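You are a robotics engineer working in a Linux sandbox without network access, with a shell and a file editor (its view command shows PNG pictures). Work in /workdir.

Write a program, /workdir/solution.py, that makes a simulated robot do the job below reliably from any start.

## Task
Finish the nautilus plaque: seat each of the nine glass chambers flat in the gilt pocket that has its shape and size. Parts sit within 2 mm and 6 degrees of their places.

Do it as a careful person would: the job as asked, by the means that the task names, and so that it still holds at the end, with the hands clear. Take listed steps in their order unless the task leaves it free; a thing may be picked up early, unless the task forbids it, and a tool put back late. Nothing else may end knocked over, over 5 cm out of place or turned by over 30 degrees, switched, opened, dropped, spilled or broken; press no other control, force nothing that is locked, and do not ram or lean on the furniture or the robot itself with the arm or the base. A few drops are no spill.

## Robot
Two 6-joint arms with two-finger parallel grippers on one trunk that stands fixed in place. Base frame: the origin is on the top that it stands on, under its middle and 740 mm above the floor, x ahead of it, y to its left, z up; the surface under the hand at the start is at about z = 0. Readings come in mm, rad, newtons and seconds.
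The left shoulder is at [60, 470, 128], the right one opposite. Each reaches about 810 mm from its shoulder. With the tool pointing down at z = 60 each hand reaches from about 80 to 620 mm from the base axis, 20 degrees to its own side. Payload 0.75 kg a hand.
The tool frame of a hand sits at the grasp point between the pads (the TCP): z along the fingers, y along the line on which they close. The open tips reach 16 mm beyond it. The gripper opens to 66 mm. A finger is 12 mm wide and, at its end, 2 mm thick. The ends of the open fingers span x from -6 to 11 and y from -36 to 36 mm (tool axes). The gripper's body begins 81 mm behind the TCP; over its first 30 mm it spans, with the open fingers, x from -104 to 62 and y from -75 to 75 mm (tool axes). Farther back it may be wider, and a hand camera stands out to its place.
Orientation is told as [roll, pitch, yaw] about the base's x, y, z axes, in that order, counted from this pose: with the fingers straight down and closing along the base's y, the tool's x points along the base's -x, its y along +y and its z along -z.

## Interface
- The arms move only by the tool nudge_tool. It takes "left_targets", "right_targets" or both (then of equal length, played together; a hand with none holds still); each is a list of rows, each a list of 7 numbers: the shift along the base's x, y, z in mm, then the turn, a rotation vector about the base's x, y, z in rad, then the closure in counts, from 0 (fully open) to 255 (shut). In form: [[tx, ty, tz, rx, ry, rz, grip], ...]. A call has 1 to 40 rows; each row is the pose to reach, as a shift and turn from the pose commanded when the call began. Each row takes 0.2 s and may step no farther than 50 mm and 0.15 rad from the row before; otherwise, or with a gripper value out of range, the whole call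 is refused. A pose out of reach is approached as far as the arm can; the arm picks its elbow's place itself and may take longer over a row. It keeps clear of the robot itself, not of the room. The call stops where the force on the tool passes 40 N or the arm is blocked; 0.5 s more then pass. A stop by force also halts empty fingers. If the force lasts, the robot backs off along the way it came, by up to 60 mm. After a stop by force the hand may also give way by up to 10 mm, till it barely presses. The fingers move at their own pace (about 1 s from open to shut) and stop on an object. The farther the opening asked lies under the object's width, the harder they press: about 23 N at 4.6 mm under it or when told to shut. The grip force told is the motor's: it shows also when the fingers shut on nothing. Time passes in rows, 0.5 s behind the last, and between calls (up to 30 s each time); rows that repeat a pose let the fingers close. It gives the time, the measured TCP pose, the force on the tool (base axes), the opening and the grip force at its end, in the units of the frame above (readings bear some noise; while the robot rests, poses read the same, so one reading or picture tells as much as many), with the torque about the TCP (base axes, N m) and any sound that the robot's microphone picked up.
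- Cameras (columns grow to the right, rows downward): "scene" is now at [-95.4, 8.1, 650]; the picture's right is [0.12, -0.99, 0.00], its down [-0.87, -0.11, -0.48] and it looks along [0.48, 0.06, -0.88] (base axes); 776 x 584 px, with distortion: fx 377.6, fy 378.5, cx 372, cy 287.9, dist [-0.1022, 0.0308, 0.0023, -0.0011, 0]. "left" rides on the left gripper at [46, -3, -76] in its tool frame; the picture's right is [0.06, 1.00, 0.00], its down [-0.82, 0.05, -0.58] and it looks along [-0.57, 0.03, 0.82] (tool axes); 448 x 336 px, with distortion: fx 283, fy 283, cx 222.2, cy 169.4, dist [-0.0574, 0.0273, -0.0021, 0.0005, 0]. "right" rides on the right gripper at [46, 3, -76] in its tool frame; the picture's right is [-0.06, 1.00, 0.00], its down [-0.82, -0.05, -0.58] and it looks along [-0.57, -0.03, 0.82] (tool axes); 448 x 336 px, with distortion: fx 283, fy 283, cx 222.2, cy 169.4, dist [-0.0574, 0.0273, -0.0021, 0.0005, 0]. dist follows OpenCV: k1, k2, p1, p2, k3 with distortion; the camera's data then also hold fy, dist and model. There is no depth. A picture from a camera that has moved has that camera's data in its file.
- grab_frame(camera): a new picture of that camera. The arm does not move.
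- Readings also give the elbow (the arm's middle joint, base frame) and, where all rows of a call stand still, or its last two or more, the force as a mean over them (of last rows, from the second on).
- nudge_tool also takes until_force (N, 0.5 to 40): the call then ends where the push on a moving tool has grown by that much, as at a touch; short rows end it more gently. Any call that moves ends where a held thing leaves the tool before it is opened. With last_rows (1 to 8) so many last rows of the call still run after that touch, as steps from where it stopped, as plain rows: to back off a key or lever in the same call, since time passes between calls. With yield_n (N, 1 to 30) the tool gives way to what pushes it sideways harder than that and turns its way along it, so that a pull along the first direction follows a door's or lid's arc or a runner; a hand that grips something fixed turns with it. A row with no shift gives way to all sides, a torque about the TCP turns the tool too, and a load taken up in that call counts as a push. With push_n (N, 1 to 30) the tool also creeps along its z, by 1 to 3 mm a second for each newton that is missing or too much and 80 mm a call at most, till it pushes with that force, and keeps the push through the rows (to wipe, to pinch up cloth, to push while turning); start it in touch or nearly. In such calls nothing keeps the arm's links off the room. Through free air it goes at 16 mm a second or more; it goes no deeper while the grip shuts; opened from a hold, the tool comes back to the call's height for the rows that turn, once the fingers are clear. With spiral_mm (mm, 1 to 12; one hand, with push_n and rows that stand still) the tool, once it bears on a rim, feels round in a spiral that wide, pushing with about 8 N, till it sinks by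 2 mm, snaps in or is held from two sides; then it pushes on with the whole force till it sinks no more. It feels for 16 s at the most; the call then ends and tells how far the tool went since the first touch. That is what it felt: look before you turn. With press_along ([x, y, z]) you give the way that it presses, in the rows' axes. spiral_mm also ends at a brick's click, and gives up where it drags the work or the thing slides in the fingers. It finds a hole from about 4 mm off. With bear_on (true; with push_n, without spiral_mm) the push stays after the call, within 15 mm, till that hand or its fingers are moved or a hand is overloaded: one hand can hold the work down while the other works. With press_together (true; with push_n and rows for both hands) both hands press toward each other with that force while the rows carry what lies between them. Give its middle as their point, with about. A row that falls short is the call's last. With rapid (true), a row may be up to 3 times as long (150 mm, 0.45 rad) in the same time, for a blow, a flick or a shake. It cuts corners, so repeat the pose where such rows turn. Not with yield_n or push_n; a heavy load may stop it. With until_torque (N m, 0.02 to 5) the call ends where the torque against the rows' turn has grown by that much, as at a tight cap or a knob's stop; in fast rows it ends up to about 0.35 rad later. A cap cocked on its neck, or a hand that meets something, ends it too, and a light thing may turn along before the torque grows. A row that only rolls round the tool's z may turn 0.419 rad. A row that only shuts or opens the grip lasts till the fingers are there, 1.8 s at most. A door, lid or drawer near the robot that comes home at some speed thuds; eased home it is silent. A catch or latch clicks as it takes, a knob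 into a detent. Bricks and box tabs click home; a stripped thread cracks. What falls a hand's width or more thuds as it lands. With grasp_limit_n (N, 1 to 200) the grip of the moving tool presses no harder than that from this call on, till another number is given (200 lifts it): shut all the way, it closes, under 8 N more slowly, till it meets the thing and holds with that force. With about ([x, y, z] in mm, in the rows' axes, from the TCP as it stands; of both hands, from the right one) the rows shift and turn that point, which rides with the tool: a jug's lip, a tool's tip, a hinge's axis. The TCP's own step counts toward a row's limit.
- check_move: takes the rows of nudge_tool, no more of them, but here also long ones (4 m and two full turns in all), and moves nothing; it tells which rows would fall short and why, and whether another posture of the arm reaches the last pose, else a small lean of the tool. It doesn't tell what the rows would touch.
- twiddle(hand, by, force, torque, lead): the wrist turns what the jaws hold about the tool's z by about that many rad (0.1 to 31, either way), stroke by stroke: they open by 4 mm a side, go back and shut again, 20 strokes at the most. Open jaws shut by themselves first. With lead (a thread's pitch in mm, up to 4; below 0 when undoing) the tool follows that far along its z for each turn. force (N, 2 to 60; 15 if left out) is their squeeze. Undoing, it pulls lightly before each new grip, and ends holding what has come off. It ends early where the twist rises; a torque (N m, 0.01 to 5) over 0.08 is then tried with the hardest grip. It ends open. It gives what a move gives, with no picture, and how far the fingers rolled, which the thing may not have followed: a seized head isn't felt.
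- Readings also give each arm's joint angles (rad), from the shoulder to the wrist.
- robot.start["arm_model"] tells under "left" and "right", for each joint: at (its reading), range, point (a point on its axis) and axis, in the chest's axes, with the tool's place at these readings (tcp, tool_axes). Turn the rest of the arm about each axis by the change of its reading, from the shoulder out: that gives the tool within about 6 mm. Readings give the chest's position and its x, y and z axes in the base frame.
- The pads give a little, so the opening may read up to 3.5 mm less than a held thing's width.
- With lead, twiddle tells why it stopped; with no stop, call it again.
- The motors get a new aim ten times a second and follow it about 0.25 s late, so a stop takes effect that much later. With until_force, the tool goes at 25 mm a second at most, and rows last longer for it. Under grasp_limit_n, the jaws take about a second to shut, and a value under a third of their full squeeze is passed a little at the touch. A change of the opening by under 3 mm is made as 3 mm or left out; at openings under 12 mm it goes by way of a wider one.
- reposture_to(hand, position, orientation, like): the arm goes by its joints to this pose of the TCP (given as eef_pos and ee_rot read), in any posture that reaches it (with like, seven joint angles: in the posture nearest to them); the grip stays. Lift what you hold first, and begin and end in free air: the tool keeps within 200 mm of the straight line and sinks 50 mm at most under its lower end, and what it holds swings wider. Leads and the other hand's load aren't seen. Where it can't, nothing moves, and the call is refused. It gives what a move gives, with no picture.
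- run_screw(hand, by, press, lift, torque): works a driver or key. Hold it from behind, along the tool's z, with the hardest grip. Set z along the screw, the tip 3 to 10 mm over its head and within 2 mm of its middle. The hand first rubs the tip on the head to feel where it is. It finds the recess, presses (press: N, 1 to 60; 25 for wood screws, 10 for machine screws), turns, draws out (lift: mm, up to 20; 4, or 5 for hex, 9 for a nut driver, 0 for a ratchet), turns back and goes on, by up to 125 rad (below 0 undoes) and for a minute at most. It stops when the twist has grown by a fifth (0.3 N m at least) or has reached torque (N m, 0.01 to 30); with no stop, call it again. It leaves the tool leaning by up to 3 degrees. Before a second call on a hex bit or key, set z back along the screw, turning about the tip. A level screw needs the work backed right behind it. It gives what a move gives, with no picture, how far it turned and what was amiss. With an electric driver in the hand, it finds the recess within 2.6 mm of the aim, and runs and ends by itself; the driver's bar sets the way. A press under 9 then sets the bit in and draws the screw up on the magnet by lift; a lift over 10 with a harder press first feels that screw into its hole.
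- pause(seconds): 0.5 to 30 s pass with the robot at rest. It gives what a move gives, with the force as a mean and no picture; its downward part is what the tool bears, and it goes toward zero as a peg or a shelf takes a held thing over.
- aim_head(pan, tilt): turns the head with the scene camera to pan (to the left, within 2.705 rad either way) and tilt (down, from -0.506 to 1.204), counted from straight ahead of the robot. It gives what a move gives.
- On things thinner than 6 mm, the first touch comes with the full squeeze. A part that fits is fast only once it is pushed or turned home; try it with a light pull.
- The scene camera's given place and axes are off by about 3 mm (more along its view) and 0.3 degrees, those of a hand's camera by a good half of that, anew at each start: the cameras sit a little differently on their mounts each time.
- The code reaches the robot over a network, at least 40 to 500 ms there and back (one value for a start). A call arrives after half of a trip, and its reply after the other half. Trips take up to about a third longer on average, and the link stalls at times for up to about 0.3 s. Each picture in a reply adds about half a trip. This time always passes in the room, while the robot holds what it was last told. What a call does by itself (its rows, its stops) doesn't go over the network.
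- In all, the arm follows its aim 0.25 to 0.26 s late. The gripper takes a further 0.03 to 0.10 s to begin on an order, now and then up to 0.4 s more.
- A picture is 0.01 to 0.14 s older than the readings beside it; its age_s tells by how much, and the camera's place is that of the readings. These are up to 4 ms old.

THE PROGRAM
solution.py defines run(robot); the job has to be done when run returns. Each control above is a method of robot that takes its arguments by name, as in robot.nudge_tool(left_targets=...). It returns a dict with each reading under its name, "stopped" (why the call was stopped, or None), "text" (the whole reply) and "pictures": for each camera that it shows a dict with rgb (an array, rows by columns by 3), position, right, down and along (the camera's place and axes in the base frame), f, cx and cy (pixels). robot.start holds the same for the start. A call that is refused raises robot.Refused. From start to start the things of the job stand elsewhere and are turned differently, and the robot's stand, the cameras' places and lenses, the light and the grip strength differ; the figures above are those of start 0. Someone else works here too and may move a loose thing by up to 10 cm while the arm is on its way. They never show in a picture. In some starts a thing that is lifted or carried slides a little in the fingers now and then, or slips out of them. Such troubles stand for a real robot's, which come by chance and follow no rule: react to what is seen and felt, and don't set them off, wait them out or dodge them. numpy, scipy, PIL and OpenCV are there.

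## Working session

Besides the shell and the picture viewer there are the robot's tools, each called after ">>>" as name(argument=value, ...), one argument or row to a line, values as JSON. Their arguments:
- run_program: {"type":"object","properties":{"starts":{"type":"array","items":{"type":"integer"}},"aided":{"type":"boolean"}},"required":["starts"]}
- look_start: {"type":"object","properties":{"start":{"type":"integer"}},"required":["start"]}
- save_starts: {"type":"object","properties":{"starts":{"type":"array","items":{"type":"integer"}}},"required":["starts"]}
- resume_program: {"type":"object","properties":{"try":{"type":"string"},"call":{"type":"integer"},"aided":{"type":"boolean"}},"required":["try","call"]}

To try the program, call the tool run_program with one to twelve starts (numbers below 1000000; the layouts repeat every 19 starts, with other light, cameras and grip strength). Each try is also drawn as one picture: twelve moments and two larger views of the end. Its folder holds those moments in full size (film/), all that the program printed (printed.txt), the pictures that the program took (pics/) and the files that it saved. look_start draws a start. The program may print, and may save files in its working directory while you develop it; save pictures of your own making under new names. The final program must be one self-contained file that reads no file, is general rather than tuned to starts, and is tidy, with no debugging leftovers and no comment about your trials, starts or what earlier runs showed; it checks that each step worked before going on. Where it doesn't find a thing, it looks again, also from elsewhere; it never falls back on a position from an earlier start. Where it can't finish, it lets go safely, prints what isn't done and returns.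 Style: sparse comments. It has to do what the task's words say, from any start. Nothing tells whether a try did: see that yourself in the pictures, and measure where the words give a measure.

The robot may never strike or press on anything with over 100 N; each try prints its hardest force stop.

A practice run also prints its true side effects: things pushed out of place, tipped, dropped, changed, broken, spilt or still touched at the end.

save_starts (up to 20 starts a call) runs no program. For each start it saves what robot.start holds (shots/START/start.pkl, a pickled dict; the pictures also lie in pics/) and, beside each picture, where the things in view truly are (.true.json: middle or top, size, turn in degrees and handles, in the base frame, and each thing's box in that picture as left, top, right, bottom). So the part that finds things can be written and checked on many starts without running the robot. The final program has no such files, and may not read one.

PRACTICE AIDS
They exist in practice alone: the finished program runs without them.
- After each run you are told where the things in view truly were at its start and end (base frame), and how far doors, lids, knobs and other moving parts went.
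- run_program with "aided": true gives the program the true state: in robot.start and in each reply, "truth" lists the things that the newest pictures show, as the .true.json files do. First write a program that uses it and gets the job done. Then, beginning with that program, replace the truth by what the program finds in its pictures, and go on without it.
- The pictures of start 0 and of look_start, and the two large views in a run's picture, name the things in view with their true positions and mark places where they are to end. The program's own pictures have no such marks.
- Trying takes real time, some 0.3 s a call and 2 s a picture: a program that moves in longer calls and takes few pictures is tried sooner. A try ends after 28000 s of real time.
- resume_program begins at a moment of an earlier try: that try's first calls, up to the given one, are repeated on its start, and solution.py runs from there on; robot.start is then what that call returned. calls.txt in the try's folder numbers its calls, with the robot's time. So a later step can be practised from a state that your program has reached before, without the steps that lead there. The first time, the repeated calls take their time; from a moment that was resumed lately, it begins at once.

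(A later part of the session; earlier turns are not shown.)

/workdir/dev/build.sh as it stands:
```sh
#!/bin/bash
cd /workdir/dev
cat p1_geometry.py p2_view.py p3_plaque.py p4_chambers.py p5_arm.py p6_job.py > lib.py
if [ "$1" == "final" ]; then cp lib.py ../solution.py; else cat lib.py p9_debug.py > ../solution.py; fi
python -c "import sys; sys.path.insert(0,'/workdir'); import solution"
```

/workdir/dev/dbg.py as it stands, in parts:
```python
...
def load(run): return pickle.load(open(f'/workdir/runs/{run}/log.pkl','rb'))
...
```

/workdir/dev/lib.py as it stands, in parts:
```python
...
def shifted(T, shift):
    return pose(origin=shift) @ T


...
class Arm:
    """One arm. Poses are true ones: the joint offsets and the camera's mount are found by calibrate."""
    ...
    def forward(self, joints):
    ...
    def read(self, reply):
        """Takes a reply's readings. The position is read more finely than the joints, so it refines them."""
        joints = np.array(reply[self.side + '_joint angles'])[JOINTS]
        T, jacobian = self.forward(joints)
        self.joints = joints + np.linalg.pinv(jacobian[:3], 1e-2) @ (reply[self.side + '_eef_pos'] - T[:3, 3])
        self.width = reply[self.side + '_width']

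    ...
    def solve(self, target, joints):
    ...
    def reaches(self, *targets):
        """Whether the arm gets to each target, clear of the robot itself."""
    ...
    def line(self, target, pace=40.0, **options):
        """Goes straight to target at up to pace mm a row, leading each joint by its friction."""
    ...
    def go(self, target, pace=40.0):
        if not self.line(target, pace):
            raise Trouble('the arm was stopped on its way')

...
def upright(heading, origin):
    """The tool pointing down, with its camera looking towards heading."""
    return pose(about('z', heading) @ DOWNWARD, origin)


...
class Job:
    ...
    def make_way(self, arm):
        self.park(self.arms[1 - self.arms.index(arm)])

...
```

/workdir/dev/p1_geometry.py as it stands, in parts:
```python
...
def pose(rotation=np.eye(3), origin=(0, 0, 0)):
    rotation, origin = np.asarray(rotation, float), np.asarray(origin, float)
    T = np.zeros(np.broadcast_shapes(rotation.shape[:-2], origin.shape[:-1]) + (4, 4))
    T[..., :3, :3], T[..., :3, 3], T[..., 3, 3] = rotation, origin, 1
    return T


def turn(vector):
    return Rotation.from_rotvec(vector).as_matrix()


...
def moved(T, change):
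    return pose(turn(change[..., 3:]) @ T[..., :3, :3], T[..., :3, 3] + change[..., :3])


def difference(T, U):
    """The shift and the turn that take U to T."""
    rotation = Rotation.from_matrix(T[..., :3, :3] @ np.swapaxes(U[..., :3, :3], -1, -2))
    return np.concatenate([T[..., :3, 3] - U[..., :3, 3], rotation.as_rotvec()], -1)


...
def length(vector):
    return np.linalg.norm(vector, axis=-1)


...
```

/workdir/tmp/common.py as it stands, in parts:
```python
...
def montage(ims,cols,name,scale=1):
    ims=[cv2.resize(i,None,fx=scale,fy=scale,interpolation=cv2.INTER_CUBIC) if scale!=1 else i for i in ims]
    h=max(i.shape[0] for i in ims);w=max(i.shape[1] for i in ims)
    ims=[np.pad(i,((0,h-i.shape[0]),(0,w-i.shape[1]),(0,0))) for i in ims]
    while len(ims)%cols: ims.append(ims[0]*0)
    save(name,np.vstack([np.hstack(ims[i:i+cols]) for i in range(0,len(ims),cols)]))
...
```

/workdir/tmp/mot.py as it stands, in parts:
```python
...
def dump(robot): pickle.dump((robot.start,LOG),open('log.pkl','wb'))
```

```bash
cd /workdir; sed -n '680,699p;1003,1068p' runs/013_start19/trace.txt | cut -c1-200 | grep -v survey
```

```text
[1267 2228s]   recheck pic 267 [0.69] [ 0.56  0.03  0.12  0.01 -0.04  0.12]
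[1269 2231s]    line True [-0.95 -0.94 -5.28 -0.47  0.83  0.06] [0.6, -0.2, 4.9]
[1274 2237s]    settled  [-1.23 -0.73 -2.46 -0.44  0.6  -0.35]
[1275 2239s]    line True [-0.08  0.16 -1.4  -0.14  0.24  0.24] [0.6, 1.4, 4.1]
[1275 2239s]    settled  [-0.08  0.16 -1.4  -0.14  0.24  0.24]
[1276 2239s]   recheck pic 268 [0.69] [ 0.03 -0.04 -0.02 -0.03 -0.09  0.17]
[1277 2240s]   shut 36.6
[1279 2242s]   in_hand pic 269 [0.58, 0.89] [ -2.3    0.95   2.82   0.04 -13.35   0.9 ] at [-2.07  0.95  0.73] vs seat [  35.77 -360.74   12.06   18.77   -3.34  160.1 ] 36.6
[1279 2242s] PICK 
[1284 2257s]    line True [  1.45   2.99 -11.37  -1.31   0.21   0.04] [-9.7, -19.8, -3.0]
[1285 2257s]   in_hand pic 270 [0.46, 0.77] [ 0.55 -0.9  -6.3  -0.63 -8.47 -1.01] at [-1.53  0.05 -5.57] vs seat [ 2.27  1.83 26.4  -0.74 -8.28  0.95] 36.6
[1285 2257s]    plaque pic 270 122 0.92 [ 0.58 -0.38 -0.4   0.3   0.2   0.32]
[1285 2257s]  does not fit seat
[1285 2257s] line TROUBLE a pose is out of reach
[1285 2257s] set_down TROUBLE a pose is out of reach
[1285 2257s] insert TROUBLE a pose is out of reach
[1286 2260s]   stopped nudge_tool stopped in row 9 (right hand): the force on the tool changed by as much as was asked; the commanded pose now lies on the row's line, as far along as the tool got 12
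[1286 2260s]    line False [-0.5  -0.49 29.6  -0.17  0.17 -0.18] [-5.3, -10.5, -3.3]
[1289 2265s] line TROUBLE a pose is out of reach
[1806 3359s]    line True [-1.89 -1.77 -3.43  0.39  1.18  0.36] [-7.2, -0.4, -3.9]
[1812 3371s]  identify pics [410, 411] [7] [0.54, 0.53] (7, array([ 201.36, -339.63,   14.62]), 0.0, 'low', 6.6)
[1814 3371s]  grip right 7 [-1.  0.  0.] 43.7 12
[1816 3380s]    line True [ 3.98  3.38  3.15  0.23 -0.24 -0.34] [2.0, 2.6, 2.8]
[1817 3380s]   recheck pic 412 [0.92] [-0.36 -0.32  0.17 -0.03 -0.    0.11]
[1819 3383s]    line True [-1.59 -0.84 -4.87 -0.76  0.79 -0.39] [0.4, 0.1, 4.6]
[1823 3387s]    settled  [-0.08  0.25 -0.75 -0.24  0.23  0.15]
[1824 3390s]    line True [-2.23 -1.86 -2.82 -0.6   0.91 -0.06] [1.3, 0.2, 5.9]
[1826 3392s]    settled  [-0.04  0.68  0.01  0.03 -0.02 -0.08]
[1827 3392s]   recheck pic 413 [0.81] [-0.5   0.18  0.15 -0.06 -0.06 -0.09]
[1828 3394s]   shut 43.8
[1830 3396s]   in_hand pic 414 [0.78, 0.93] [  0.09  -0.    -2.38   0.62 -10.21  -0.29] at [ 1.75 -0.   -1.94] vs seat [   2.19 -351.58   17.01    4.42  -10.59  -91.5 ] 43.8
[1830 3396s] PICK 
[1834 3404s]    line True [  1.29  -2.11 -10.51  -1.32   0.43  -0.37] [-4.0, -16.6, -2.3]
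[1835 3404s]   in_hand pic 415 [0.57, 0.76] [-2.57  0.95  3.16  0.6   1.48  0.49] at [-0.83  0.94  1.21] vs seat [ 0.85 -0.26 17.59 -2.95  0.28 -0.72] 43.8
[1835 3404s]    plaque pic 415 127 0.82 [ 0.19  0.31 -0.46  0.17  0.28  0.16]
[1838 3405s]    line True [ -1.16  -1.67 -14.02  -2.05   0.52   0.32] [5.9, 20.2, -2.4]
[1840 3408s]    settled  [ 0.26 -0.5  -0.09  0.1   0.15 -0.12]
[1842 3410s]   in_hand pic 416 [0.77, 0.77] [-0.06  0.    0.04 -0.01 -0.03  0.02] at [-0.89  0.94  1.26] vs seat [-0.75 -0.09 10.67  0.46  0.17  0.18] 43.8
[1842 3410s]    plaque pic 416 104 0.81 [ 0.12  0.06  0.33 -0.05 -0.1   0.06]
[1843 3411s]    settled True [ 0.14  0.16 -1.84  0.26 -0.3   0.06]
[1844 3411s]   in_hand pic 417 [0.8, 0.8] [ 0.04  0.05 -0.02  0.06  0.04 -0.08] at [-0.85  0.99  1.24] vs seat [ 0.26  0.15  7.7   0.33 -0.16  0.15] 43.8
[1844 3411s]    plaque pic 417 106 0.78 [-0.24 -0.08  0.07  0.03 -0.02 -0.04]
[1845 3413s]    line True [-0.62  0.68  0.62  0.44 -0.16  0.05] [1.5, 6.1, 5.3]
[1846 3413s]   in_hand pic 418 [0.81, 0.82] [-0.13 -0.15  0.1  -0.1  -0.18 -0.11] at [-0.98  0.84  1.34] vs seat [ 0.09  1.06 -0.96  0.99 -0.26  0.33] 43.8
[1846 3413s]    plaque pic 418 108 0.76 [ 0.33 -0.11 -0.19 -0.02 -0.04 -0.01]
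[1848 3417s] INSERT True
[1853 3424s]    plaque pic 419 225 0.81 [ 0.29  0.58  0.29  0.08  0.07 -0.19]
[1855 3430s]    line True [-2.81  1.04  5.62  0.12  1.41  0.17] [-4.3, -11.4, -2.8]
[1856 3430s]    plaque pic 420 204 0.91 [-0.74 -0.31 -0.1  -0.18  0.27  0.19]
[1856 3430s]  seated? 7 [419, 420] [0.6, 0.55] [ 0.49 -0.44 -0.07 -0.01  0.    0.62]
[1856 3430s] INSPECT {7}
[1856 3430s] =========== done with 7 True
[1859 3441s]    line True [-0.11  2.47 -4.98  0.27  0.99  0.22] [2.7, -1.0, 3.2]
[1863 3447s]  identify pics [421, 422] [8] [0.79, 0.77] (8, array([337.28, 332.34,  14.61]), 0.0, 'low', 6.6)
[1865 3447s]  grip left 8 [-1.  0.  0.] 47.6 12
[1866 3451s]    line True [-2.08  0.77 -3.85  0.32  0.62 -0.26] [-5.9, 3.0, 0.7]
[1868 3452s]   recheck pic 423 [0.8] [ 0.01  0.56  0.56 -0.01  0.12  0.27]
[1874 3460s]    settled  [ 0.34 -0.54 -0.51  0.08  0.19 -0.03]
[1875 3462s]    line True [-0.41 -0.14 -2.82  0.26  0.57 -0.26] [0.4, -1.2, 4.7]
[1877 3465s]    settled  [ 0.69 -0.18  1.51 -0.19 -0.34 -0.04]
[1878 3465s]   recheck pic 424 [0.77] [-0.11  0.12 -0.21  0.04  0.17  0.23]
[1879 3466s]   shut 47.7
[1881 3468s]   in_hand pic 425 [0.71, 0.8] [-0.18  0.27 -0.52  0.29 -8.46 -0.14] at [0.69 0.27 1.07] vs seat [ 140.06  365.27   14.49    6.22   -8.35 -137.8 ] 47.7
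[1881 3468s] PICK 
[1881 3468s]  does not fit seat
[1888 3480s]    line True [ 1.06  3.29 -6.65  0.48  0.3   0.22] [-11.7, 9.7, -2.3]
[1891 3484s]    settled  [ 0.29 -0.09 -3.37  0.27  0.2   0.02]
[1892 3485s]   stopped nudge_tool stopped in row 3 (left hand): the force on the tool changed by as much as was asked; the commanded pose now lies on the row's line, as far along as the tool got 14
[1892 3485s]    line False [ 0.08 -0.09 10.04  0.17  0.08  0.12] [-1.5, 1.3, -1.5]
[1894 3489s] SET_DOWN 
[1902 3501s]  identify pics [427, 428] [8] [0.69, 0.68] (8, array([420.58, 134.42,   6.63]), 0.0, 'low', -1.4)
[1904 3501s]  grip left 8 [-1.  0.  0.] 47.6 12
[1905 3505s]    line True [-2.53 -0.37 -4.62  0.45  1.06 -0.05] [-8.9, 9.2, -0.8]
[1907 3506s]   recheck pic 429 [0.79] [-0.34  0.7   0.39  0.02  0.19  0.31]
[1909 3509s]    line True [ 0.07 -0.05 -4.98  0.19  0.22 -0.14] [1.6, -1.6, 3.4]
[1911 3512s]    settled  [ 0.18  0.14 -1.47  0.03  0.03  0.16]
[1912 3514s]    line True [-0.29  0.01 -1.69  0.09  0.26 -0.08] [0.3, -0.7, 3.3]
[1912 3514s]    settled  [-0.29  0.01 -1.69  0.09  0.26 -0.08]
[1913 3514s]   recheck pic 430 [0.78] [-0.05  0.34 -0.24  0.06  0.22  0.16]
[1914 3516s]   shut 47.7
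[1915 3518s]   stopped nudge_tool stopped in row 7 (left hand): the held thing left the tool; the commanded pose is now the measured one None
[1915 3518s] line TROUBLE it slipped out of the fingers
[1915 3518s] pick TROUBLE it slipped out of the fingers
[1916 3520s]    line True [-0.42  0.15 -5.28  0.3   0.35 -0.13] [0.7, -1.3, -7.7]
```

```bash
cd /workdir; cat tmp/mot.py | head -50; head -12 runs/013_start19/calls.txt | cut -c1-250; ls runs/013_start19 runs/008_start20; grep -h "stopped" runs/013_start19/trace.txt | head -2
```

```text
import numpy as np, pickle
from scipy.spatial.transform import Rotation as Rot
from kin import *
PLAY=np.array([3,15,6,2,3,2.5])*1e-3
LOG=[]
def rz(a,pitch=0,roll=0): return (Rot.from_euler('z',a,degrees=True)*Rot.from_euler('y',pitch,degrees=True)*Rot.from_euler('x',roll,degrees=True)).as_matrix()@R0
class Arm:
    def __init__(s,robot,side):
        s.r=robot;s.side=side;s.K=Kin(robot.start,side);s.lag=np.zeros(6);s.grip=0;s.take(robot.start)
    def take(s,r):
        s.last=r;p,R,q=rd(r,s.side);a,_,J=s.K.fk(q,True);J=J[:3]
        s.q=q+J.T@np.linalg.solve(J@J.T+np.eye(3)*1e2,p-a);s.p,s.R=s.K.fk(s.q)
    def ik(s,p,R):
        q=s.K.ik(p,R,s.q);q[5]=(q[5]+np.pi)%(2*np.pi)-np.pi;return q
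    def send(s,qs,**kw):
        q0=s.q.copy();c0=s.q+s.lag;p0,Ra=s.K.fk(c0);rows=[]
        for q in qs:
            p,R=s.K.fk(q);rows.append([*map(float,p-p0),*map(float,Rot.from_matrix(R@Ra.T).as_rotvec()),s.grip])
        r=s.r.nudge_tool(**{s.side+'_targets':rows},**kw);s.take(r)
        LOG.append(dict(kind='send',side=s.side,q0=q0,c0=c0,c1=qs[-1],q1=s.q.copy(),raw=rd(r,s.side)[2],n=len(qs),rows=rows,reply={k:v for k,v in r.items() if k not in('truth','text')}))
        s.lag=np.clip(qs[-1]-s.q,-1.3*PLAY,1.3*PLAY)
    def go(s,p,R):
        q=s.ik(p,R)
        parts=int(abs(q-s.q).max()/2)+1;qa=s.q.copy()
        for k in range(1,parts+1):
            qb=qa+(q-qa)*k/parts;c0=s.q+s.lag;c1=qb+np.sign(qb-s.q)*PLAY*.7
            n=int(max(np.linalg.norm(s.K.fk(c1)[0]-s.K.fk(c0)[0])/35,abs(c1-c0)[1:].sum()/.16+abs(c1-c0)[0]/.3))+1
            while True:
                P=[s.K.fk(c0+(c1-c0)*i/n) for i in range(n+1)]
                if all(np.linalg.norm(a[0]-b[0])<45 and Rot.from_matrix(a[1]@b[1].T).magnitude()<.14 for a,b in zip(P,P[1:])): break
                n+=1
            s.send([c0+(c1-c0)*min(i,n)/n for i in range(1,n+2)])
    def fine(s,p,R,gain=.8,wrist=False):
        dq=s.ik(p,R)-s.q
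        tol=np.array([.7,1,1,1.5,1.5,2])*1e-3
        if wrist:
            _,_,J=s.K.fk(s.q,True);e=np.r_[p-s.p,Rot.from_matrix(R@s.R.T).as_rotvec()]
            W=np.array([1,1,.1,10,10,60.]);A=(J*W[:,None])[:,3:];dq=np.r_[0,0,0,np.linalg.lstsq(A,e*W,rcond=None)[0]]
        move=abs(dq)>tol
        lag=np.where(move,np.sign(dq)*np.maximum(PLAY*gain,s.lag*np.sign(dq)),s.lag*.6)
        c0=s.q+s.lag;c1=s.q+dq*move+lag
        s.send([(c0+c1)/2,c1,c1])
    def err(s,p,R): return np.r_[s.p-p,np.degrees(Rot.from_matrix(s.R@R.T).as_rotvec())]
    def snap(s,cam=None,**tag):
        r=s.r.grab_frame(camera=cam or s.side);c=cam or s.side
        LOG.append(dict(kind='snap',side=s.side,cam=c,tag=tag,pic=r['pictures'][c],truth=r.get('truth'),q=s.q.copy(),width=s.last[s.side+'_width']))
def dump(robot): pickle.dump((robot.start,LOG),open('log.pkl','wb'))
1 1.0 s nudge_tool
2 2.0 s nudge_tool
3 4.6 s nudge_tool
4 12.0 s nudge_tool
5 12.1 s grab_frame
6 13.1 s check_move
7 17.7 s nudge_tool
8 17.8 s grab_frame
9 18.4 s check_move
10 24.0 s nudge_tool
11 24.1 s grab_frame
12 24.6 s check_move
runs/008_start20:
calls.txt
film
film.png
log.pkl
pics
printed.txt
solution.py

runs/013_start19:
calls.txt
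film
film.png
log.pkl
pics
printed.txt
solution.py
trace.txt
[308 525s]   stopped nudge_tool stopped in row 5 (right hand): the force on the tool changed by as much as was asked; the commanded pose now lies on the row's line, as far along as the tool got 12
[350 588s]   stopped nudge_tool stopped in row 3 (right hand): the force on the tool changed by as much as was asked; the commanded pose now lies on the row's line, as far along as the tool got 14
```

```bash
cd /workdir/dev; cat > x_motion.py <<'E'

import pickle
def run(robot):
    L=[];rng=np.random.default_rng(1)
    class Spy:
        start=robot.start;Refused=robot.Refused
        def __getattr__(s,name):
            def call(**kw):
                r=getattr(robot,name)(**kw)
                if name!='check_move': L.append(dict(name=name,kw=kw,tag=tag,reply={k:v for k,v in r.items() if k not in('pictures','truth')}))
                return r
            return call
    tag='init';job=Job(Spy())
    for arm in job.arms:
        tag='park';job.make_way(arm);sg=1 if arm.side=='left' else -1
        for i in range(14):
            while True:
                p=np.array([rng.uniform(150,380),sg*rng.uniform(-110,350) if i%2 else sg*rng.uniform(-110,60),110]);T=upright(rng.uniform(-180,180),p)
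                if arm.reaches(T): break
            tag='travel';arm.go(T)
            tag='hold';arm.read(job.robot.pause(seconds=1.0))
            for d,pace in (([0,0,-12],8),([0,0,-10],5),([rng.normal()*2,rng.normal()*2,0],5),([0,0,-8],3),([0,0,25],10)):
                T=shifted(T,d);tag='small';arm.go(T,pace)
    pickle.dump(({k:v for k,v in robot.start.items() if k!='pictures'},L),open('mot.pkl','wb'))
E
cat lib.py x_motion.py > ../solution.py
```

```text
(no output)
```

>>> run_program(
  starts=[19,20,21],
  aided=true,
)

```text
start 19: the program ran to its end; ended at 487 s after 236 calls; force stops 0; side effects: none; picture: runs/014_start19/film.png
truly, at the start (base frame, mm): teal glass chamber middle [178.0, 152.0, 16.0], turned -155.0 degrees; teal glass chamber middle [255.0, -231.0, 16.0], turned 27.0 degrees; teal glass chamber middle [247.0, 202.0, 16.0], turned -149.0 degrees; blue glass chamber middle [181.0, -234.0, 16.0], turned 43.0 degrees; blue glass chamber middle [186.0, 302.0, 16.0], turned -177.0 degrees; green glass chamber middle [310.0, -310.0, 16.0], turned 72.0 degrees; green glass chamber middle [324.0, 173.0, 16.0], turned 37.0 degrees; white glass chamber middle [197.0, -337.0, 16.0], turned 179.0 degrees; brown glass chamber middle [331.0, 343.0, 16.0], turned 132.0 degrees; nautilus plaque middle [248.0, -5.0, 13.0], turned -90.0 degrees; left glass chamber board middle [248.0, 245.0, 4.0], turned -90.0 degrees; right glass chamber board middle [248.0, -255.0, 4.0], turned -90.0 degrees
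truly, at the end (base frame, mm): teal glass chamber middle [178.0, 152.0, 16.0], turned -155.0 degrees; teal glass chamber middle [255.0, -231.0, 16.0], turned 27.0 degrees; teal glass chamber middle [247.0, 202.0, 16.0], turned -149.0 degrees; blue glass chamber middle [181.0, -234.0, 16.0], turned 43.0 degrees; blue glass chamber middle [186.0, 302.0, 16.0], turned -177.0 degrees; green glass chamber middle [310.0, -310.0, 16.0], turned 72.0 degrees; green glass chamber middle [324.0, 173.0, 16.0], turned 37.0 degrees; white glass chamber middle [197.0, -337.0, 16.0], turned 179.0 degrees; brown glass chamber middle [331.0, 343.0, 16.0], turned 132.0 degrees; right glass chamber board middle [248.0, -255.0, 4.0], turned -90.0 degrees; nautilus plaque middle [248.0, -5.0, 13.0], turned -90.0 degrees; left glass chamber board middle [248.0, 245.0, 4.0], turned -90.0 degrees

start 20: the program ran to its end; ended at 539 s after 236 calls; force stops 0; side effects: none; picture: runs/014_start20/film.png
truly, at the start (base frame, mm): teal glass chamber middle [229.0, 117.0, 6.0], turned -166.0 degrees; teal glass chamber middle [199.0, -161.0, 16.0], turned 115.0 degrees; teal glass chamber middle [213.0, 321.0, 16.0], turned 17.0 degrees; blue glass chamber middle [295.0, -223.0, 16.0], turned 176.0 degrees; blue glass chamber middle [346.0, 140.0, 14.0], turned -11.0 degrees; green glass chamber middle [325.0, -330.0, 16.0], turned -56.0 degrees; green glass chamber middle [266.0, 198.0, 16.0], turned 161.0 degrees; white glass chamber middle [197.0, -340.0, 16.0], turned -60.0 degrees; brown glass chamber middle [320.0, 289.0, 16.0], turned -101.0 degrees; right glass chamber board middle [248.0, -255.0, 4.0], turned -90.0 degrees; left glass chamber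 board middle [252.0, 249.0, 4.0], turned -92.0 degrees
truly, at the end (base frame, mm): teal glass chamber middle [229.0, 117.0, 6.0], turned -166.0 degrees; teal glass chamber middle [199.0, -161.0, 16.0], turned 115.0 degrees; teal glass chamber middle [213.0, 321.0, 16.0], turned 17.0 degrees; blue glass chamber middle [295.0, -223.0, 16.0], turned 176.0 degrees; blue glass chamber middle [346.0, 140.0, 14.0], turned -11.0 degrees; green glass chamber middle [325.0, -330.0, 16.0], turned -56.0 degrees; green glass chamber middle [266.0, 198.0, 16.0], turned 161.0 degrees; white glass chamber middle [197.0, -340.0, 16.0], turned -60.0 degrees; brown glass chamber middle [320.0, 289.0, 16.0], turned -101.0 degrees; right glass chamber board middle [248.0, -255.0, 4.0], turned -90.0 degrees; nautilus plaque middle [248.0, -5.0, 13.0], turned -90.0 degrees; left glass chamber board middle [252.0, 249.0, 4.0], turned -92.0 degrees

start 21: the program ran to its end; ended at 528 s after 237 calls; force stops 0; side effects: none; picture: runs/014_start21/film.png
truly, at the start (base frame, mm): teal glass chamber middle [254.0, 162.0, 16.0], turned -127.0 degrees; teal glass chamber middle [322.0, -301.0, 16.0], turned 174.0 degrees; teal glass chamber middle [206.0, 257.0, 16.0], turned 39.0 degrees; blue glass chamber middle [219.0, -161.0, 16.0], turned -81.0 degrees; blue glass chamber middle [156.0, 323.0, 16.0], turned 134.0 degrees; green glass chamber middle [170.0, -351.0, 15.0], turned -19.0 degrees; green glass chamber middle [327.0, 190.0, 16.0], turned -98.0 degrees; white glass chamber middle [165.0, -271.0, 15.0], turned -152.0 degrees; brown glass chamber middle [329.0, 275.0, 16.0], turned 20.0 degrees; nautilus plaque middle [248.0, -5.0,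 13.0], turned -90.0 degrees; left glass chamber board middle [248.0, 245.0, 4.0], turned -90.0 degrees; right glass chamber board middle [258.0, -247.0, 4.0], turned -87.0 degrees
truly, at the end (base frame, mm): teal glass chamber middle [254.0, 162.0, 16.0], turned -127.0 degrees; teal glass chamber middle [322.0, -301.0, 16.0], turned 174.0 degrees; teal glass chamber middle [206.0, 257.0, 16.0], turned 39.0 degrees; blue glass chamber middle [219.0, -161.0, 16.0], turned -81.0 degrees; blue glass chamber middle [156.0, 323.0, 16.0], turned 134.0 degrees; green glass chamber middle [170.0, -351.0, 15.0], turned -19.0 degrees; green glass chamber middle [327.0, 190.0, 16.0], turned -98.0 degrees; white glass chamber middle [165.0, -271.0, 15.0], turned -152.0 degrees; brown glass chamber middle [329.0, 275.0, 16.0], turned 20.0 degrees; right glass chamber board middle [258.0, -247.0, 4.0], turned -87.0 degrees; nautilus plaque middle [248.0, -5.0, 13.0], turned -90.0 degrees; left glass chamber board middle [248.0, 245.0, 4.0], turned -90.0 degrees
```

```bash
cd /workdir/dev; ./build.sh; cat > t_mot.py <<'E'
from dbg import *
class Fake:
    def __init__(s,st): s.start=dict(st,pictures={x:dict(right=[1,0,0],down=[0,1,0],along=[0,0,1],position=[0,0,0]) for x in('left','right')})
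def data(run,side):
    st,L=pickle.load(open(f'/workdir/runs/{run}/mot.pkl','rb'));a=Arm(Fake(st),side);C=a.tool;qc=a.joints.copy();out=[];prev=a.joints.copy()
    for l in L:
        rows=l['kw'].get(side+'_targets')
        if rows is None and not (l['name']=='pause'): continue
        path=[qc]
        if rows:
            for r in rows: path.append(a.solve(moved(C,np.array(r[:6])),path[-1]))
            C=moved(C,np.array(rows[-1][:6]));qc=path[-1]
        a.read(l['reply']);T,J=a.forward(a.joints);tau=J.T@np.r_[l['reply'][side+'_force'],1000*np.array(l['reply'][side+'_torque'])]/1000
        out.append(dict(tag=l['tag'],q=a.joints.copy(),qc=qc.copy(),dq=a.joints-prev,path=np.array(path),tau=tau,r=length((T[:3,3]-a.shoulder)[:2]),T=T,C=C));prev=a.joints.copy()
    return out
if __name__=='__main__':
  np.set_printoptions(precision=1,formatter={'float':lambda x:'%6.1f'%x})
  for o in data('014_start19','right')[1:75]:
    print('%-6s'%o['tag'],'r%3d'%o['r'],'dq',np.clip(o['dq']*1e3,-999,999)[:5],'lag',(o['qc']-o['q'])*1e3,'tau',o['tau'][:3])
E
python t_mot.py
```

```text
hold   r289 dq [  -0.8    1.8   -3.4    0.8   -1.8] lag [   8.7    9.5   12.2  -19.1  -26.2   14.1] tau [   0.3   -0.1    0.8]
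hold   r289 dq [  -1.2    0.4   -1.4   -0.8   -1.2] lag [   9.9    9.1   13.6  -18.3  -25.0   14.1] tau [  -0.0   -0.2    0.1]
hold   r290 dq [  -1.6    1.4   -1.0    0.3   -0.3] lag [  11.5    7.7   14.7  -18.5  -24.7   14.1] tau [   0.2   -0.4   -0.0]
hold   r290 dq [  -0.2    1.3   -0.6   -0.2    0.1] lag [  11.7    6.4   15.3  -18.4  -24.8   14.1] tau [  -0.1   -0.2   -0.0]
hold   r290 dq [  -0.2    0.2    0.1   -0.2   -0.1] lag [  11.9    6.2   15.1  -18.2  -24.7   14.1] tau [  -0.0   -0.0   -0.2]
hold   r290 dq [  -0.2    0.4   -0.1   -0.2   -0.3] lag [  12.2    5.8   15.2  -18.1  -24.4   16.1] tau [   0.1   -0.0    0.2]
hold   r290 dq [  -0.2   -0.0   -0.0   -0.2   -0.0] lag [  12.4    5.8   15.2  -17.9  -24.4   16.1] tau [   0.2   -0.0    0.0]
hold   r290 dq [   0.0    0.2    0.1   -0.0   -0.1] lag [  12.4    5.6   15.1  -17.9  -24.3   16.1] tau [   0.2    0.2    0.3]
hold   r290 dq [   0.0    0.0    0.0    0.0    0.0] lag [  12.4    5.6   15.1  -17.9  -24.3   16.1] tau [  -0.3   -0.1    0.1]
hold   r290 dq [   0.0    0.0    0.0    0.0    0.0] lag [  12.4    5.6   15.1  -17.9  -24.3   16.1] tau [  -0.0    0.2    0.1]
hold   r290 dq [   0.0    0.0    0.0    0.0    0.0] lag [  12.4    5.6   15.1  -17.9  -24.3   16.1] tau [  -0.0   -0.2    0.0]
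hold   r290 dq [   0.0    0.0    0.0    0.0    0.0] lag [  12.4    5.6   15.1  -17.9  -24.3   16.1] tau [  -0.0    0.0   -0.0]
hold   r290 dq [   0.0    0.0    0.0    0.0    0.0] lag [  12.4    5.6   15.1  -17.9  -24.3   16.1] tau [   0.1    0.1    0.4]
hold   r290 dq [   0.0    0.0    0.0    0.0    0.0] lag [  12.4    5.6   15.1  -17.9  -24.3   16.1] tau [  -0.2    0.2    0.4]
travel r317 dq [ 962.5  137.6   20.9   23.4 -131.6] lag [   8.4   -3.9   22.9  -10.9  -63.7    6.5] tau [   0.2    0.9    3.3]
travel r454 dq [ 373.5  459.1 -498.4  -13.8   19.2] lag [  -6.5   -1.0   20.4   19.3  -49.3  -19.6] tau [   0.1    0.8    3.5]
hold   r455 dq [  -0.4    1.6   -2.2    1.8    1.1] lag [  -6.1   -2.6   22.6   17.5  -50.4  -17.6] tau [  -0.1    0.7    2.7]
small  r454 dq [  16.2    0.1   38.5  -29.9  -52.4] lag [  -5.7  -14.9   40.3   18.9  -60.5  -15.7] tau [   0.1   -1.8   -2.3]
small  r449 dq [   0.2   -0.6   47.9    5.1  -45.1] lag [  -5.5  -15.1   28.0   18.3  -53.6  -14.1] tau [  -0.0   -0.5   -2.8]
small  r450 dq [  -0.1    0.3   -2.9   -0.0    1.2] lag [  -4.5   -9.0   14.7   14.8  -46.6  -11.8] tau [  -0.4    2.2    3.0]
small  r452 dq [   2.7   26.8   -0.5   -5.1  -15.8] lag [  -6.3   -0.5   22.2   16.5  -52.0  -15.9] tau [   0.2    0.2    2.0]
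small  r451 dq [   0.5  -21.5  -46.6   -2.8   78.6] lag [ -13.0  -29.9   22.3   23.2  -54.8  -20.9] tau [   0.6    2.2    0.4]
travel r506 dq [-136.6  212.6 -368.5  -11.3  182.7] lag [   7.4    6.2    0.3  -20.2  -18.3   20.1] tau [  -0.2    1.5    3.9]
travel r557 dq [ -95.1  229.9 -405.4   19.3  146.7] lag [  -7.7   29.6  -45.5   14.4   21.1    0.6] tau [   0.4    2.6    4.8]
hold   r557 dq [  -0.1    0.4   -1.2   -0.0    0.4] lag [  -7.6   29.1  -44.4   14.4   20.7    0.6] tau [   0.7    2.4    4.4]
small  r556 dq [  -2.0    0.4   40.0   -1.4  -35.2] lag [  -7.2   -8.4  -17.0   11.7    3.7   -5.9] tau [   0.5   -1.5   -5.0]
small  r556 dq [  -0.0  -25.5   45.7   -5.0  -37.5] lag [  -5.2  -18.2   -6.5   15.8   -6.9   -7.8] tau [   0.1    0.7   -2.4]
small  r557 dq [  -0.0  -14.2   15.9    0.0  -18.1] lag [  -3.5  -16.1   -8.0   19.9   -1.3   -8.2] tau [   0.2   -0.8   -4.8]
small  r556 dq [   0.9   -2.2   31.8    8.3  -30.0] lag [  -2.7    4.3  -16.4   15.5    4.6   -6.8] tau [   0.1   -2.1   -3.8]
small  r555 dq [  -0.3    2.6  -91.8   -3.1   95.0] lag [  -4.9   15.7  -19.9   14.1    4.1   -5.0] tau [  -0.5   -0.1    0.7]
travel r490 dq [  82.2 -277.8  475.3   26.1 -164.2] lag [  10.0  -13.9    1.0  -17.9  -11.2    2.9] tau [  -0.3   -0.2   -4.2]
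hold   r489 dq [   0.0   -1.4    1.6    0.0   -0.8] lag [  10.0  -12.5   -0.6  -17.9  -10.4    2.9] tau [  -0.5   -0.3   -4.0]
small  r489 dq [   8.9  -10.7   60.1  -22.7  -75.1] lag [  12.0  -14.1    6.0  -23.6  -20.2   14.6] tau [  -0.2   -0.2   -3.6]
small  r489 dq [   1.0    4.1   32.1   -5.4  -43.2] lag [  12.9   15.7   -0.6  -23.6  -14.4   20.7] tau [  -0.0   -0.9    0.4]
small  r490 dq [   6.8    3.5   -1.1   -0.1   -3.1] lag [  10.8   20.3  -18.9  -22.6   -2.1   13.6] tau [  -0.4    0.8    3.5]
small  r491 dq [  -1.1   12.7    4.0   -1.6  -15.4] lag [   5.7   17.7   -6.6  -19.5   -4.7    9.1] tau [   0.2   -1.2   -0.5]
small  r491 dq [  -0.1  -18.7  -46.6   -0.0   68.4] lag [   4.9   -9.6  -19.8  -17.3    2.4    4.6] tau [   0.2    2.7    0.9]
travel r314 dq [-465.8 -576.8  764.2  -18.8 -181.1] lag [  -9.2    6.3    6.1   14.0  -16.1   -5.5] tau [   0.1    0.0   -3.1]
hold   r314 dq [  -0.2   -0.3    0.4   -0.1    0.5] lag [  -9.0    6.7    5.7   14.1  -16.6   -5.5] tau [   0.3    0.1   -2.7]
small  r312 dq [ -17.3   21.3   50.3   18.8  -78.0] lag [  -8.4   31.5    2.8   17.2  -17.3  -18.1] tau [  -0.2   -1.3   -1.2]
small  r313 dq [  -0.2   17.2   14.6    4.9  -29.2] lag [  -6.2   30.7    5.4   15.2  -23.9  -18.1] tau [   0.2   -1.3   -1.6]
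small  r312 dq [  -1.2   -2.0   10.3   -0.5  -14.5] lag [ -11.2   13.1    0.9   11.8  -16.9  -14.5] tau [   0.2    0.2   -3.0]
small  r313 dq [  -4.6    9.6   11.1   -5.9  -24.0] lag [ -10.6   35.2   -0.1   16.1  -18.7  -17.2] tau [  -0.1   -1.1   -1.3]
small  r312 dq [  -0.8  -41.9  -42.2    1.7   81.3] lag [  -7.4   13.1  -11.6   18.1   -9.2  -14.6] tau [  -0.3    1.6    1.0]
travel r520 dq [ 617.6  710.8 -999.0   20.7  373.8] lag [  11.7   12.3  -15.4  -23.4   -5.5    6.6] tau [   0.2    1.6    4.0]
travel r549 dq [  38.5  137.9 -244.9  -13.8  101.1] lag [  12.5   -2.5   13.1  -24.3  -27.1    3.1] tau [   0.3    2.3    4.8]
hold   r549 dq [   0.1    0.7   -1.4    0.0    0.3] lag [  12.5   -3.2   14.5  -24.3  -27.4    3.1] tau [  -0.1    1.9    4.2]
small  r546 dq [   4.4  -11.4   80.0   -7.2  -66.8] lag [  11.3  -30.8   17.7  -22.8  -26.5   10.7] tau [  -0.4   -2.0   -5.6]
small  r546 dq [   0.1  -29.0   36.5    2.0  -32.5] lag [   5.3  -27.2   13.3  -21.2  -24.4   14.5] tau [  -0.2   -1.0   -5.1]
small  r546 dq [  -1.6    0.0    0.3   -0.2    0.3] lag [   2.5   -1.8   -2.4  -22.4  -17.6   11.7] tau [  -0.2    2.0    3.2]
small  r546 dq [  -8.2    0.5   17.5    1.5  -21.8] lag [   8.0    7.2    6.7  -24.2  -23.3    7.6] tau [   0.5   -1.5   -0.5]
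small  r547 dq [   3.3    1.8  -71.7   -3.1   75.0] lag [  10.7    5.1   -3.3  -22.5  -15.3    3.5] tau [  -0.6    1.5    3.5]
travel r426 dq [-222.7 -472.2  746.4   -7.7 -280.2] lag [   8.4  -13.2    9.1  -20.9  -14.9   22.2] tau [  -0.0    0.4   -3.2]
hold   r426 dq [  -0.1   -1.3    1.3   -0.0   -0.1] lag [   8.4  -11.9    7.8  -20.9  -14.7   22.2] tau [   0.1   -0.1   -3.0]
small  r423 dq [  -3.2    2.2   46.2    6.3  -51.7] lag [   7.7   22.1   -0.9  -17.7  -10.7   17.5] tau [   0.5   -1.4   -1.1]
small  r422 dq [  -1.0   21.9   20.1    5.5  -30.4] lag [   7.9   25.5   -6.4  -19.9   -8.4   17.5] tau [   0.4   -1.5   -1.0]
small  r422 dq [   7.1   10.0   -4.0   -2.0    3.0] lag [  12.6   20.2  -15.1  -22.1   -5.8   19.8] tau [  -0.4    0.6    3.2]
small  r424 dq [  -0.6    6.0    0.6   -0.3  -10.0] lag [   8.7   18.5    1.9  -22.4  -23.3   16.7] tau [  -0.2   -1.0   -0.4]
small  r426 dq [  -0.6  -27.5  -45.1    1.8   62.7] lag [   8.8   -8.1   -5.2  -24.1  -17.9   13.7] tau [   0.1    2.9    1.3]
travel r538 dq [-118.5  452.8 -760.0  -33.2  342.2] lag [  -7.8   19.1  -27.5   14.1    6.5    3.6] tau [  -0.2    0.7    2.5]
hold   r538 dq [  -0.1    0.2   -0.4   -0.1    0.1] lag [  -7.6   18.9  -27.1   14.2    6.4    3.6] tau [   0.0    1.2    2.7]
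small  r537 dq [ -15.1   -8.2   84.2   28.3  -83.7] lag [  -6.0  -16.0   -4.5   18.0   -7.7   -7.8] tau [   0.3   -0.9   -4.1]
small  r536 dq [   0.4  -35.1   56.9    8.2  -53.0] lag [  -0.4  -10.2  -16.0   13.9    2.8   -7.7] tau [   0.2   -0.9   -5.0]
small  r541 dq [   2.8   24.5  -46.2   -2.4   26.6] lag [   1.1   19.8  -25.3   11.7    6.2   -3.0] tau [   0.2    1.6    4.3]
small  r541 dq [   1.4    7.1   10.9    0.5  -17.2] lag [   1.0   20.8  -11.3    9.3   -3.6   -6.4] tau [   0.1   -2.1   -1.4]
small  r542 dq [   2.9   -0.3  -66.7   -8.0   71.5] lag [  -2.1  -12.1  -25.1   14.9    5.5   -6.3] tau [  -0.5    1.3   -0.7]
travel r500 dq [ 324.9 -189.7  290.0  -16.0 -103.2] lag [  -5.9  -21.7   14.0   22.1  -28.6  -10.3] tau [  -0.1    0.8   -2.1]
hold   r500 dq [   0.3   -0.2   -0.7   -0.3    1.5] lag [  -6.2  -21.5   14.7   22.4  -30.0  -10.3] tau [  -0.2    0.5   -2.2]
small  r499 dq [  -0.2   -0.5   51.8   13.9  -57.9] lag [ -14.5    3.5    8.8   30.4  -26.7  -21.0] tau [  -0.2   -1.0   -0.5]
small  r500 dq [  -9.0   14.7   12.7    9.4  -23.8] lag [ -13.8    8.3   13.2   28.9  -29.4  -19.2] tau [   0.1   -2.0   -1.8]
small  r498 dq [   0.1   -0.7    8.7    1.0   -1.9] lag [  -5.1  -18.6   16.3   23.8  -33.5  -13.5] tau [  -0.1   -0.4   -3.5]
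small  r498 dq [   2.3   -0.0   14.4   -0.3  -18.6] lag [  -4.0  -13.8   20.0   21.4  -41.1  -12.8] tau [  -0.1   -0.8   -2.9]
small  r499 dq [   5.4  -11.8  -37.2   -5.2   46.7] lag [  -8.3  -21.7   -1.5   23.6  -18.3  -14.7] tau [  -0.2    2.7    1.1]
travel r474 dq [-200.3  -76.7   92.5   16.3   15.5] lag [   6.3   -8.2   -5.6  -21.0   -5.7    7.6] tau [  -0.2   -0.3   -4.1]
```

```bash
cd /workdir/dev; cat > t_mot2.py <<'E'
from t_mot import *
np.set_printoptions(precision=1,formatter={'float':lambda x:'%6.1f'%x})
def fixed(run,side):
    st,L=pickle.load(open(f'/workdir/runs/{run}/mot.pkl','rb'));a=Arm(Fake(st),side);O=[o for o in data(run,side) if o['tag']!='hold' or o['r']>0]
    Js=[a.forward(o['q'])[1] for o in O]
    def lags(x): return np.array([np.linalg.solve(J,difference(shifted(o['C']@pose(turn(x[3:6])),x[:3]),o['T'])) for o,J in zip(O,Js)])
    tau=np.array([o['tau'] for o in O])
    f=least_squares(lambda x:((lags(x)*1e3-tau*x[6:12]-np.r_[0,x[12:14],0,0,0])/[1,3,2,1,1,1]).ravel(),np.zeros(14),x_scale='jac')
    print(run,side,'offset',f.x[:3],f.x[3:6]*1e3,'mrad/Nm',f.x[6:12],'const',f.x[12:],'rms',f.fun.reshape(-1,6).std(0)*[1,3,2,1,1,1],'start',st[side+'_eef_pos'],st[side+'_ee_rot'])
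    for o,l in zip(O,lags(f.x)): o['lag']=l*1e3
    return O
if __name__=='__main__':
  A={(r,s):fixed(f'014_start{r}',s) for r in (19,20,21) for s in ('left','right')}
  pickle.dump(A,open('mot.pkl','wb'))
  for o in A[19,'right'][15:60]:
    print('%-6s'%o['tag'],'r%3d'%o['r'],'dq',np.clip(o['dq']*1e3,-999,999)[:5],'lag',o['lag'],'tau',o['tau'][:3])
E
python t_mot2.py
```

```text
014_start19 left offset [   0.0   -0.3    5.4] [   2.6  -16.3    1.0] mrad/Nm [  -4.4    1.2   -2.6   -2.2    1.5  -17.0] const [ -17.7   -7.6] rms [   2.8   14.8    4.9    2.1    4.5    3.6] start [381.0, 408.8, 270.2] [0.003, 0.014, 0.0]
014_start19 right offset [  -0.2   -0.8   10.4] [ -20.5  -10.1    0.6] mrad/Nm [  -3.9   -0.1   -2.6   -2.1    1.5  -28.4] const [ -14.1   -8.2] rms [   3.5   14.2    5.6    2.7    4.9    4.1] start [288.6, 2.1, 214.4] [-0.014, 0.009, 0.005]
014_start20 left offset [  -0.1   -0.9    4.3] [   4.0  -14.3    0.8] mrad/Nm [  -1.7   -0.6   -1.9   -4.2    0.7  -40.2] const [ -16.1  -10.9] rms [   2.6   13.8    5.9    2.7    4.9    3.6] start [333.7, 400.2, 316.7] [0.004, 0.011, 0.0]
014_start20 right offset [   0.9   -0.6    5.0] [   0.2  -16.4    0.6] mrad/Nm [  -1.5   -0.3   -2.2   -4.0    0.9  -43.6] const [ -17.6   -6.1] rms [   2.4   13.7    4.9    2.5    4.4    3.9] start [395.3, -470.2, 203.0] [-0.002, 0.014, -0.002]
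014_start21 left offset [  -0.1   -0.4    4.8] [   0.4  -17.4    1.4] mrad/Nm [  -2.7    1.4   -2.2   -0.9    0.9  -43.8] const [ -16.3  -10.4] rms [   2.7   14.6    5.5    2.4    5.0    3.2] start [385.4, 448.2, 298.8] [0.003, 0.014, 0.0]
014_start21 right offset [  -0.4   -0.9   11.1] [ -21.9  -10.2   -0.7] mrad/Nm [  -6.5   -1.3   -2.6    1.2    1.1  -47.1] const [ -15.5   -7.8] rms [   2.7   13.9    4.4    2.5    3.9    4.1] start [288.3, 8.4, 214.4] [-0.016, 0.009, 0.005]
travel r317 dq [ 962.5  137.6   20.9   23.4 -131.6] lag [   1.4   -3.2  -14.1   -1.2   -6.5   -1.6] tau [   0.2    0.9    3.3]
travel r454 dq [ 373.5  459.1 -498.4  -13.8   19.2] lag [   0.9   -2.7  -13.4    1.2    1.1   -5.8] tau [   0.1    0.8    3.5]
hold   r455 dq [  -0.4    1.6   -2.2    1.8    1.1] lag [   1.2   -4.3  -11.2   -0.6    0.0   -3.7] tau [  -0.1    0.7    2.7]
small  r454 dq [  16.2    0.1   38.5  -29.9  -52.4] lag [   1.6  -18.0    8.4    1.1  -10.0   -1.8] tau [   0.1   -1.8   -2.3]
small  r449 dq [   0.2   -0.6   47.9    5.1  -45.1] lag [   1.9  -19.5   -2.3    0.1   -3.3    0.6] tau [  -0.0   -0.5   -2.8]
small  r450 dq [  -0.1    0.3   -2.9   -0.0    1.2] lag [   2.8  -13.2  -15.9   -3.2    3.9    2.7] tau [  -0.4    2.2    3.0]
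small  r452 dq [   2.7   26.8   -0.5   -5.1  -15.8] lag [   1.0   -5.8   -6.7   -1.5   -2.1   -1.3] tau [   0.2    0.2    2.0]
small  r451 dq [   0.5  -21.5  -46.6   -2.8   78.6] lag [  -5.6  -33.0   -9.8    5.2   -4.0   -7.5] tau [   0.6    2.2    0.4]
travel r506 dq [-136.6  212.6 -368.5  -11.3  182.7] lag [  -1.6   -5.7  -14.6    2.3    4.9    8.9] tau [  -0.2    1.5    3.9]
travel r557 dq [ -95.1  229.9 -405.4   19.3  146.7] lag [  -3.1    1.6  -27.9    0.6   13.3    4.7] tau [   0.4    2.6    4.8]
hold   r557 dq [  -0.1    0.4   -1.2   -0.0    0.4] lag [  -3.1    1.2  -26.8    0.6   13.0    4.7] tau [   0.7    2.4    4.4]
small  r556 dq [  -2.0    0.4   40.0   -1.4  -35.2] lag [  -2.6  -37.0    1.4   -2.2   -4.3   -1.0] tau [   0.5   -1.5   -5.0]
small  r556 dq [  -0.0  -25.5   45.7   -5.0  -37.5] lag [  -0.6  -46.3   10.7    1.8  -14.3   -2.3] tau [   0.1    0.7   -2.4]
small  r557 dq [  -0.0  -14.2   15.9    0.0  -18.1] lag [   1.1  -43.6    8.1    6.0   -8.2   -2.5] tau [   0.2   -0.8   -4.8]
small  r556 dq [   0.9   -2.2   31.8    8.3  -30.0] lag [   1.9  -23.1   -0.4    1.7   -2.3   -0.7] tau [   0.1   -2.1   -3.8]
small  r555 dq [  -0.3    2.6  -91.8   -3.1   95.0] lag [  -0.3   -9.9   -7.2    0.3   -1.3   -0.2] tau [  -0.5   -0.1    0.7]
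travel r490 dq [  82.2 -277.8  475.3   26.1 -164.2] lag [   2.6  -34.4   -0.1   -0.1   -3.9   -6.0] tau [  -0.3   -0.2   -4.2]
hold   r489 dq [   0.0   -1.4    1.6    0.0   -0.8] lag [   2.6  -33.0   -1.8   -0.1   -3.1   -6.0] tau [  -0.5   -0.3   -4.0]
small  r489 dq [   8.9  -10.7   60.1  -22.7  -75.1] lag [   4.4  -35.8    6.3   -5.2  -13.5    3.4] tau [  -0.2   -0.2   -3.6]
small  r489 dq [   1.0    4.1   32.1   -5.4  -43.2] lag [   5.5   -7.0    1.6   -5.3   -8.9    8.9] tau [  -0.0   -0.9    0.4]
small  r490 dq [   6.8    3.5   -1.1   -0.1   -3.1] lag [   3.5   -2.5  -16.4   -4.6    3.1    2.2] tau [  -0.4    0.8    3.5]
small  r491 dq [  -1.1   12.7    4.0   -1.6  -15.4] lag [  -1.6   -5.5   -3.2   -1.3    0.3   -2.7] tau [   0.2   -1.2   -0.5]
small  r491 dq [  -0.1  -18.7  -46.6   -0.0   68.4] lag [  -2.5  -31.5  -19.0    0.6    8.8   -5.8] tau [   0.2    2.7    0.9]
travel r314 dq [-465.8 -576.8  764.2  -18.8 -181.1] lag [  -2.3  -20.8   -0.7   -0.2   -0.8    7.0] tau [   0.1    0.0   -3.1]
hold   r314 dq [  -0.2   -0.3    0.4   -0.1    0.5] lag [  -2.1  -20.4   -1.1   -0.1   -1.2    6.9] tau [   0.3    0.1   -2.7]
small  r312 dq [ -17.3   21.3   50.3   18.8  -78.0] lag [  -1.6    1.6   -1.0    2.6   -2.4   -3.9] tau [  -0.2   -1.3   -1.2]
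small  r313 dq [  -0.2   17.2   14.6    4.9  -29.2] lag [   0.4   -0.3    2.8    0.5   -9.3   -3.5] tau [   0.2   -1.3   -1.6]
small  r312 dq [  -1.2   -2.0   10.3   -0.5  -14.5] lag [  -4.5  -17.8   -2.1   -3.0   -2.1    0.2] tau [   0.2    0.2   -3.0]
small  r313 dq [  -4.6    9.6   11.1   -5.9  -24.0] lag [  -3.9    3.4   -1.7    1.1   -4.3   -2.2] tau [  -0.1   -1.1   -1.3]
small  r312 dq [  -0.8  -41.9  -42.2    1.7   81.3] lag [  -0.7  -15.7  -16.9    3.7    5.8   -1.0] tau [  -0.3    1.6    1.0]
travel r520 dq [ 617.6  710.8 -999.0   20.7  373.8] lag [   3.6   -3.1  -23.3   -2.1    9.6   -2.1] tau [   0.2    1.6    4.0]
travel r549 dq [  38.5  137.9 -244.9  -13.8  101.1] lag [   4.5  -11.4   -5.3   -1.9   -3.8   -4.2] tau [   0.3    2.3    4.8]
hold   r549 dq [   0.1    0.7   -1.4    0.0    0.3] lag [   4.4  -12.2   -3.9   -1.9   -4.0   -4.2] tau [  -0.1    1.9    4.2]
small  r546 dq [   4.4  -11.4   80.0   -7.2  -66.8] lag [   3.1  -43.4    5.6   -0.1   -6.0    1.5] tau [  -0.4   -2.0   -5.6]
small  r546 dq [   0.1  -29.0   36.5    2.0  -32.5] lag [  -3.0  -39.7    0.8    1.7   -3.8    4.6] tau [  -0.2   -1.0   -5.1]
small  r546 dq [  -1.6    0.0    0.3   -0.2    0.3] lag [  -5.7  -13.7  -15.8    0.3    3.5    2.1] tau [  -0.2    2.0    3.2]
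small  r546 dq [  -8.2    0.5   17.5    1.5  -21.8] lag [  -0.2   -5.4   -5.4   -1.5   -2.9   -2.6] tau [   0.5   -1.5   -0.5]
small  r547 dq [   3.3    1.8  -71.7   -3.1   75.0] lag [   2.6   -4.5  -20.9    0.1    7.6   -4.8] tau [  -0.6    1.5    3.5]
travel r426 dq [-222.7 -472.2  746.4   -7.7 -280.2] lag [  -1.1  -33.6    2.8   -0.4   -0.9    6.6] tau [  -0.0    0.4   -3.2]
hold   r426 dq [  -0.1   -1.3    1.3   -0.0   -0.1] lag [  -1.1  -32.2    1.5   -0.3   -0.7    6.6] tau [   0.1   -0.1   -3.0]
small  r423 dq [  -3.2    2.2   46.2    6.3  -51.7] lag [  -1.7    0.3   -5.2    2.8    2.7    1.3] tau [   0.5   -1.4   -1.1]
small  r422 dq [  -1.0   21.9   20.1    5.5  -30.4] lag [  -1.5    2.7   -9.0    0.7    4.6    0.9] tau [   0.4   -1.5   -1.0]
small  r422 dq [   7.1   10.0   -4.0   -2.0    3.0] lag [   3.3   -2.9  -17.4   -1.6    6.8    3.4] tau [  -0.4    0.6    3.2]
small  r424 dq [  -0.6    6.0    0.6   -0.3  -10.0] lag [  -0.6   -4.8   -0.0   -1.6  -10.7   -0.5] tau [  -0.2   -1.0   -0.4]
small  r426 dq [  -0.6  -27.5  -45.1    1.8   62.7] lag [  -0.6  -29.4  -10.4   -3.4   -4.0   -2.0] tau [   0.1    2.9    1.3]
```

```bash
cd /workdir/dev; cat > t_mot3.py <<'E'
from dbg import *
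A=pickle.load(open('mot.pkl','rb'))
ims=[]
for j in range(6):
  im=np.full((400,520,3),255,np.uint8)
  for y in range(-50,21,10): cv2.line(im,(0,int(120-y*5)),(520,int(120-y*5)),(210,210,210));cv2.putText(im,str(y),(0,int(120-y*5)),0,.4,(0,0,0))
  for n,(key,O) in enumerate(A.items()):
    for o in O:
        if o['tag']=='hold' or abs(o['dq'][j])<.006 : continue
        d=np.diff(o['path'][:,j]);last=d[np.abs(d)>2e-4][-1:] 
        if not len(last) or last[0]*o['dq'][j]<0: continue
        col=(255,0,0) if o['dq'][j]>0 else (0,0,255)
        cv2.circle(im,(int((o['r']-220)*1.4),int(120-o['lag'][j]*5)),3,col,-1 if o['tag']=='small' else 1)
  cv2.putText(im,f'j{j}',(40,20),0,.6,(0,0,0));ims.append(im)
montage(ims,3,'m1.png')
E
python t_mot3.py
```

```text
(no output)
```

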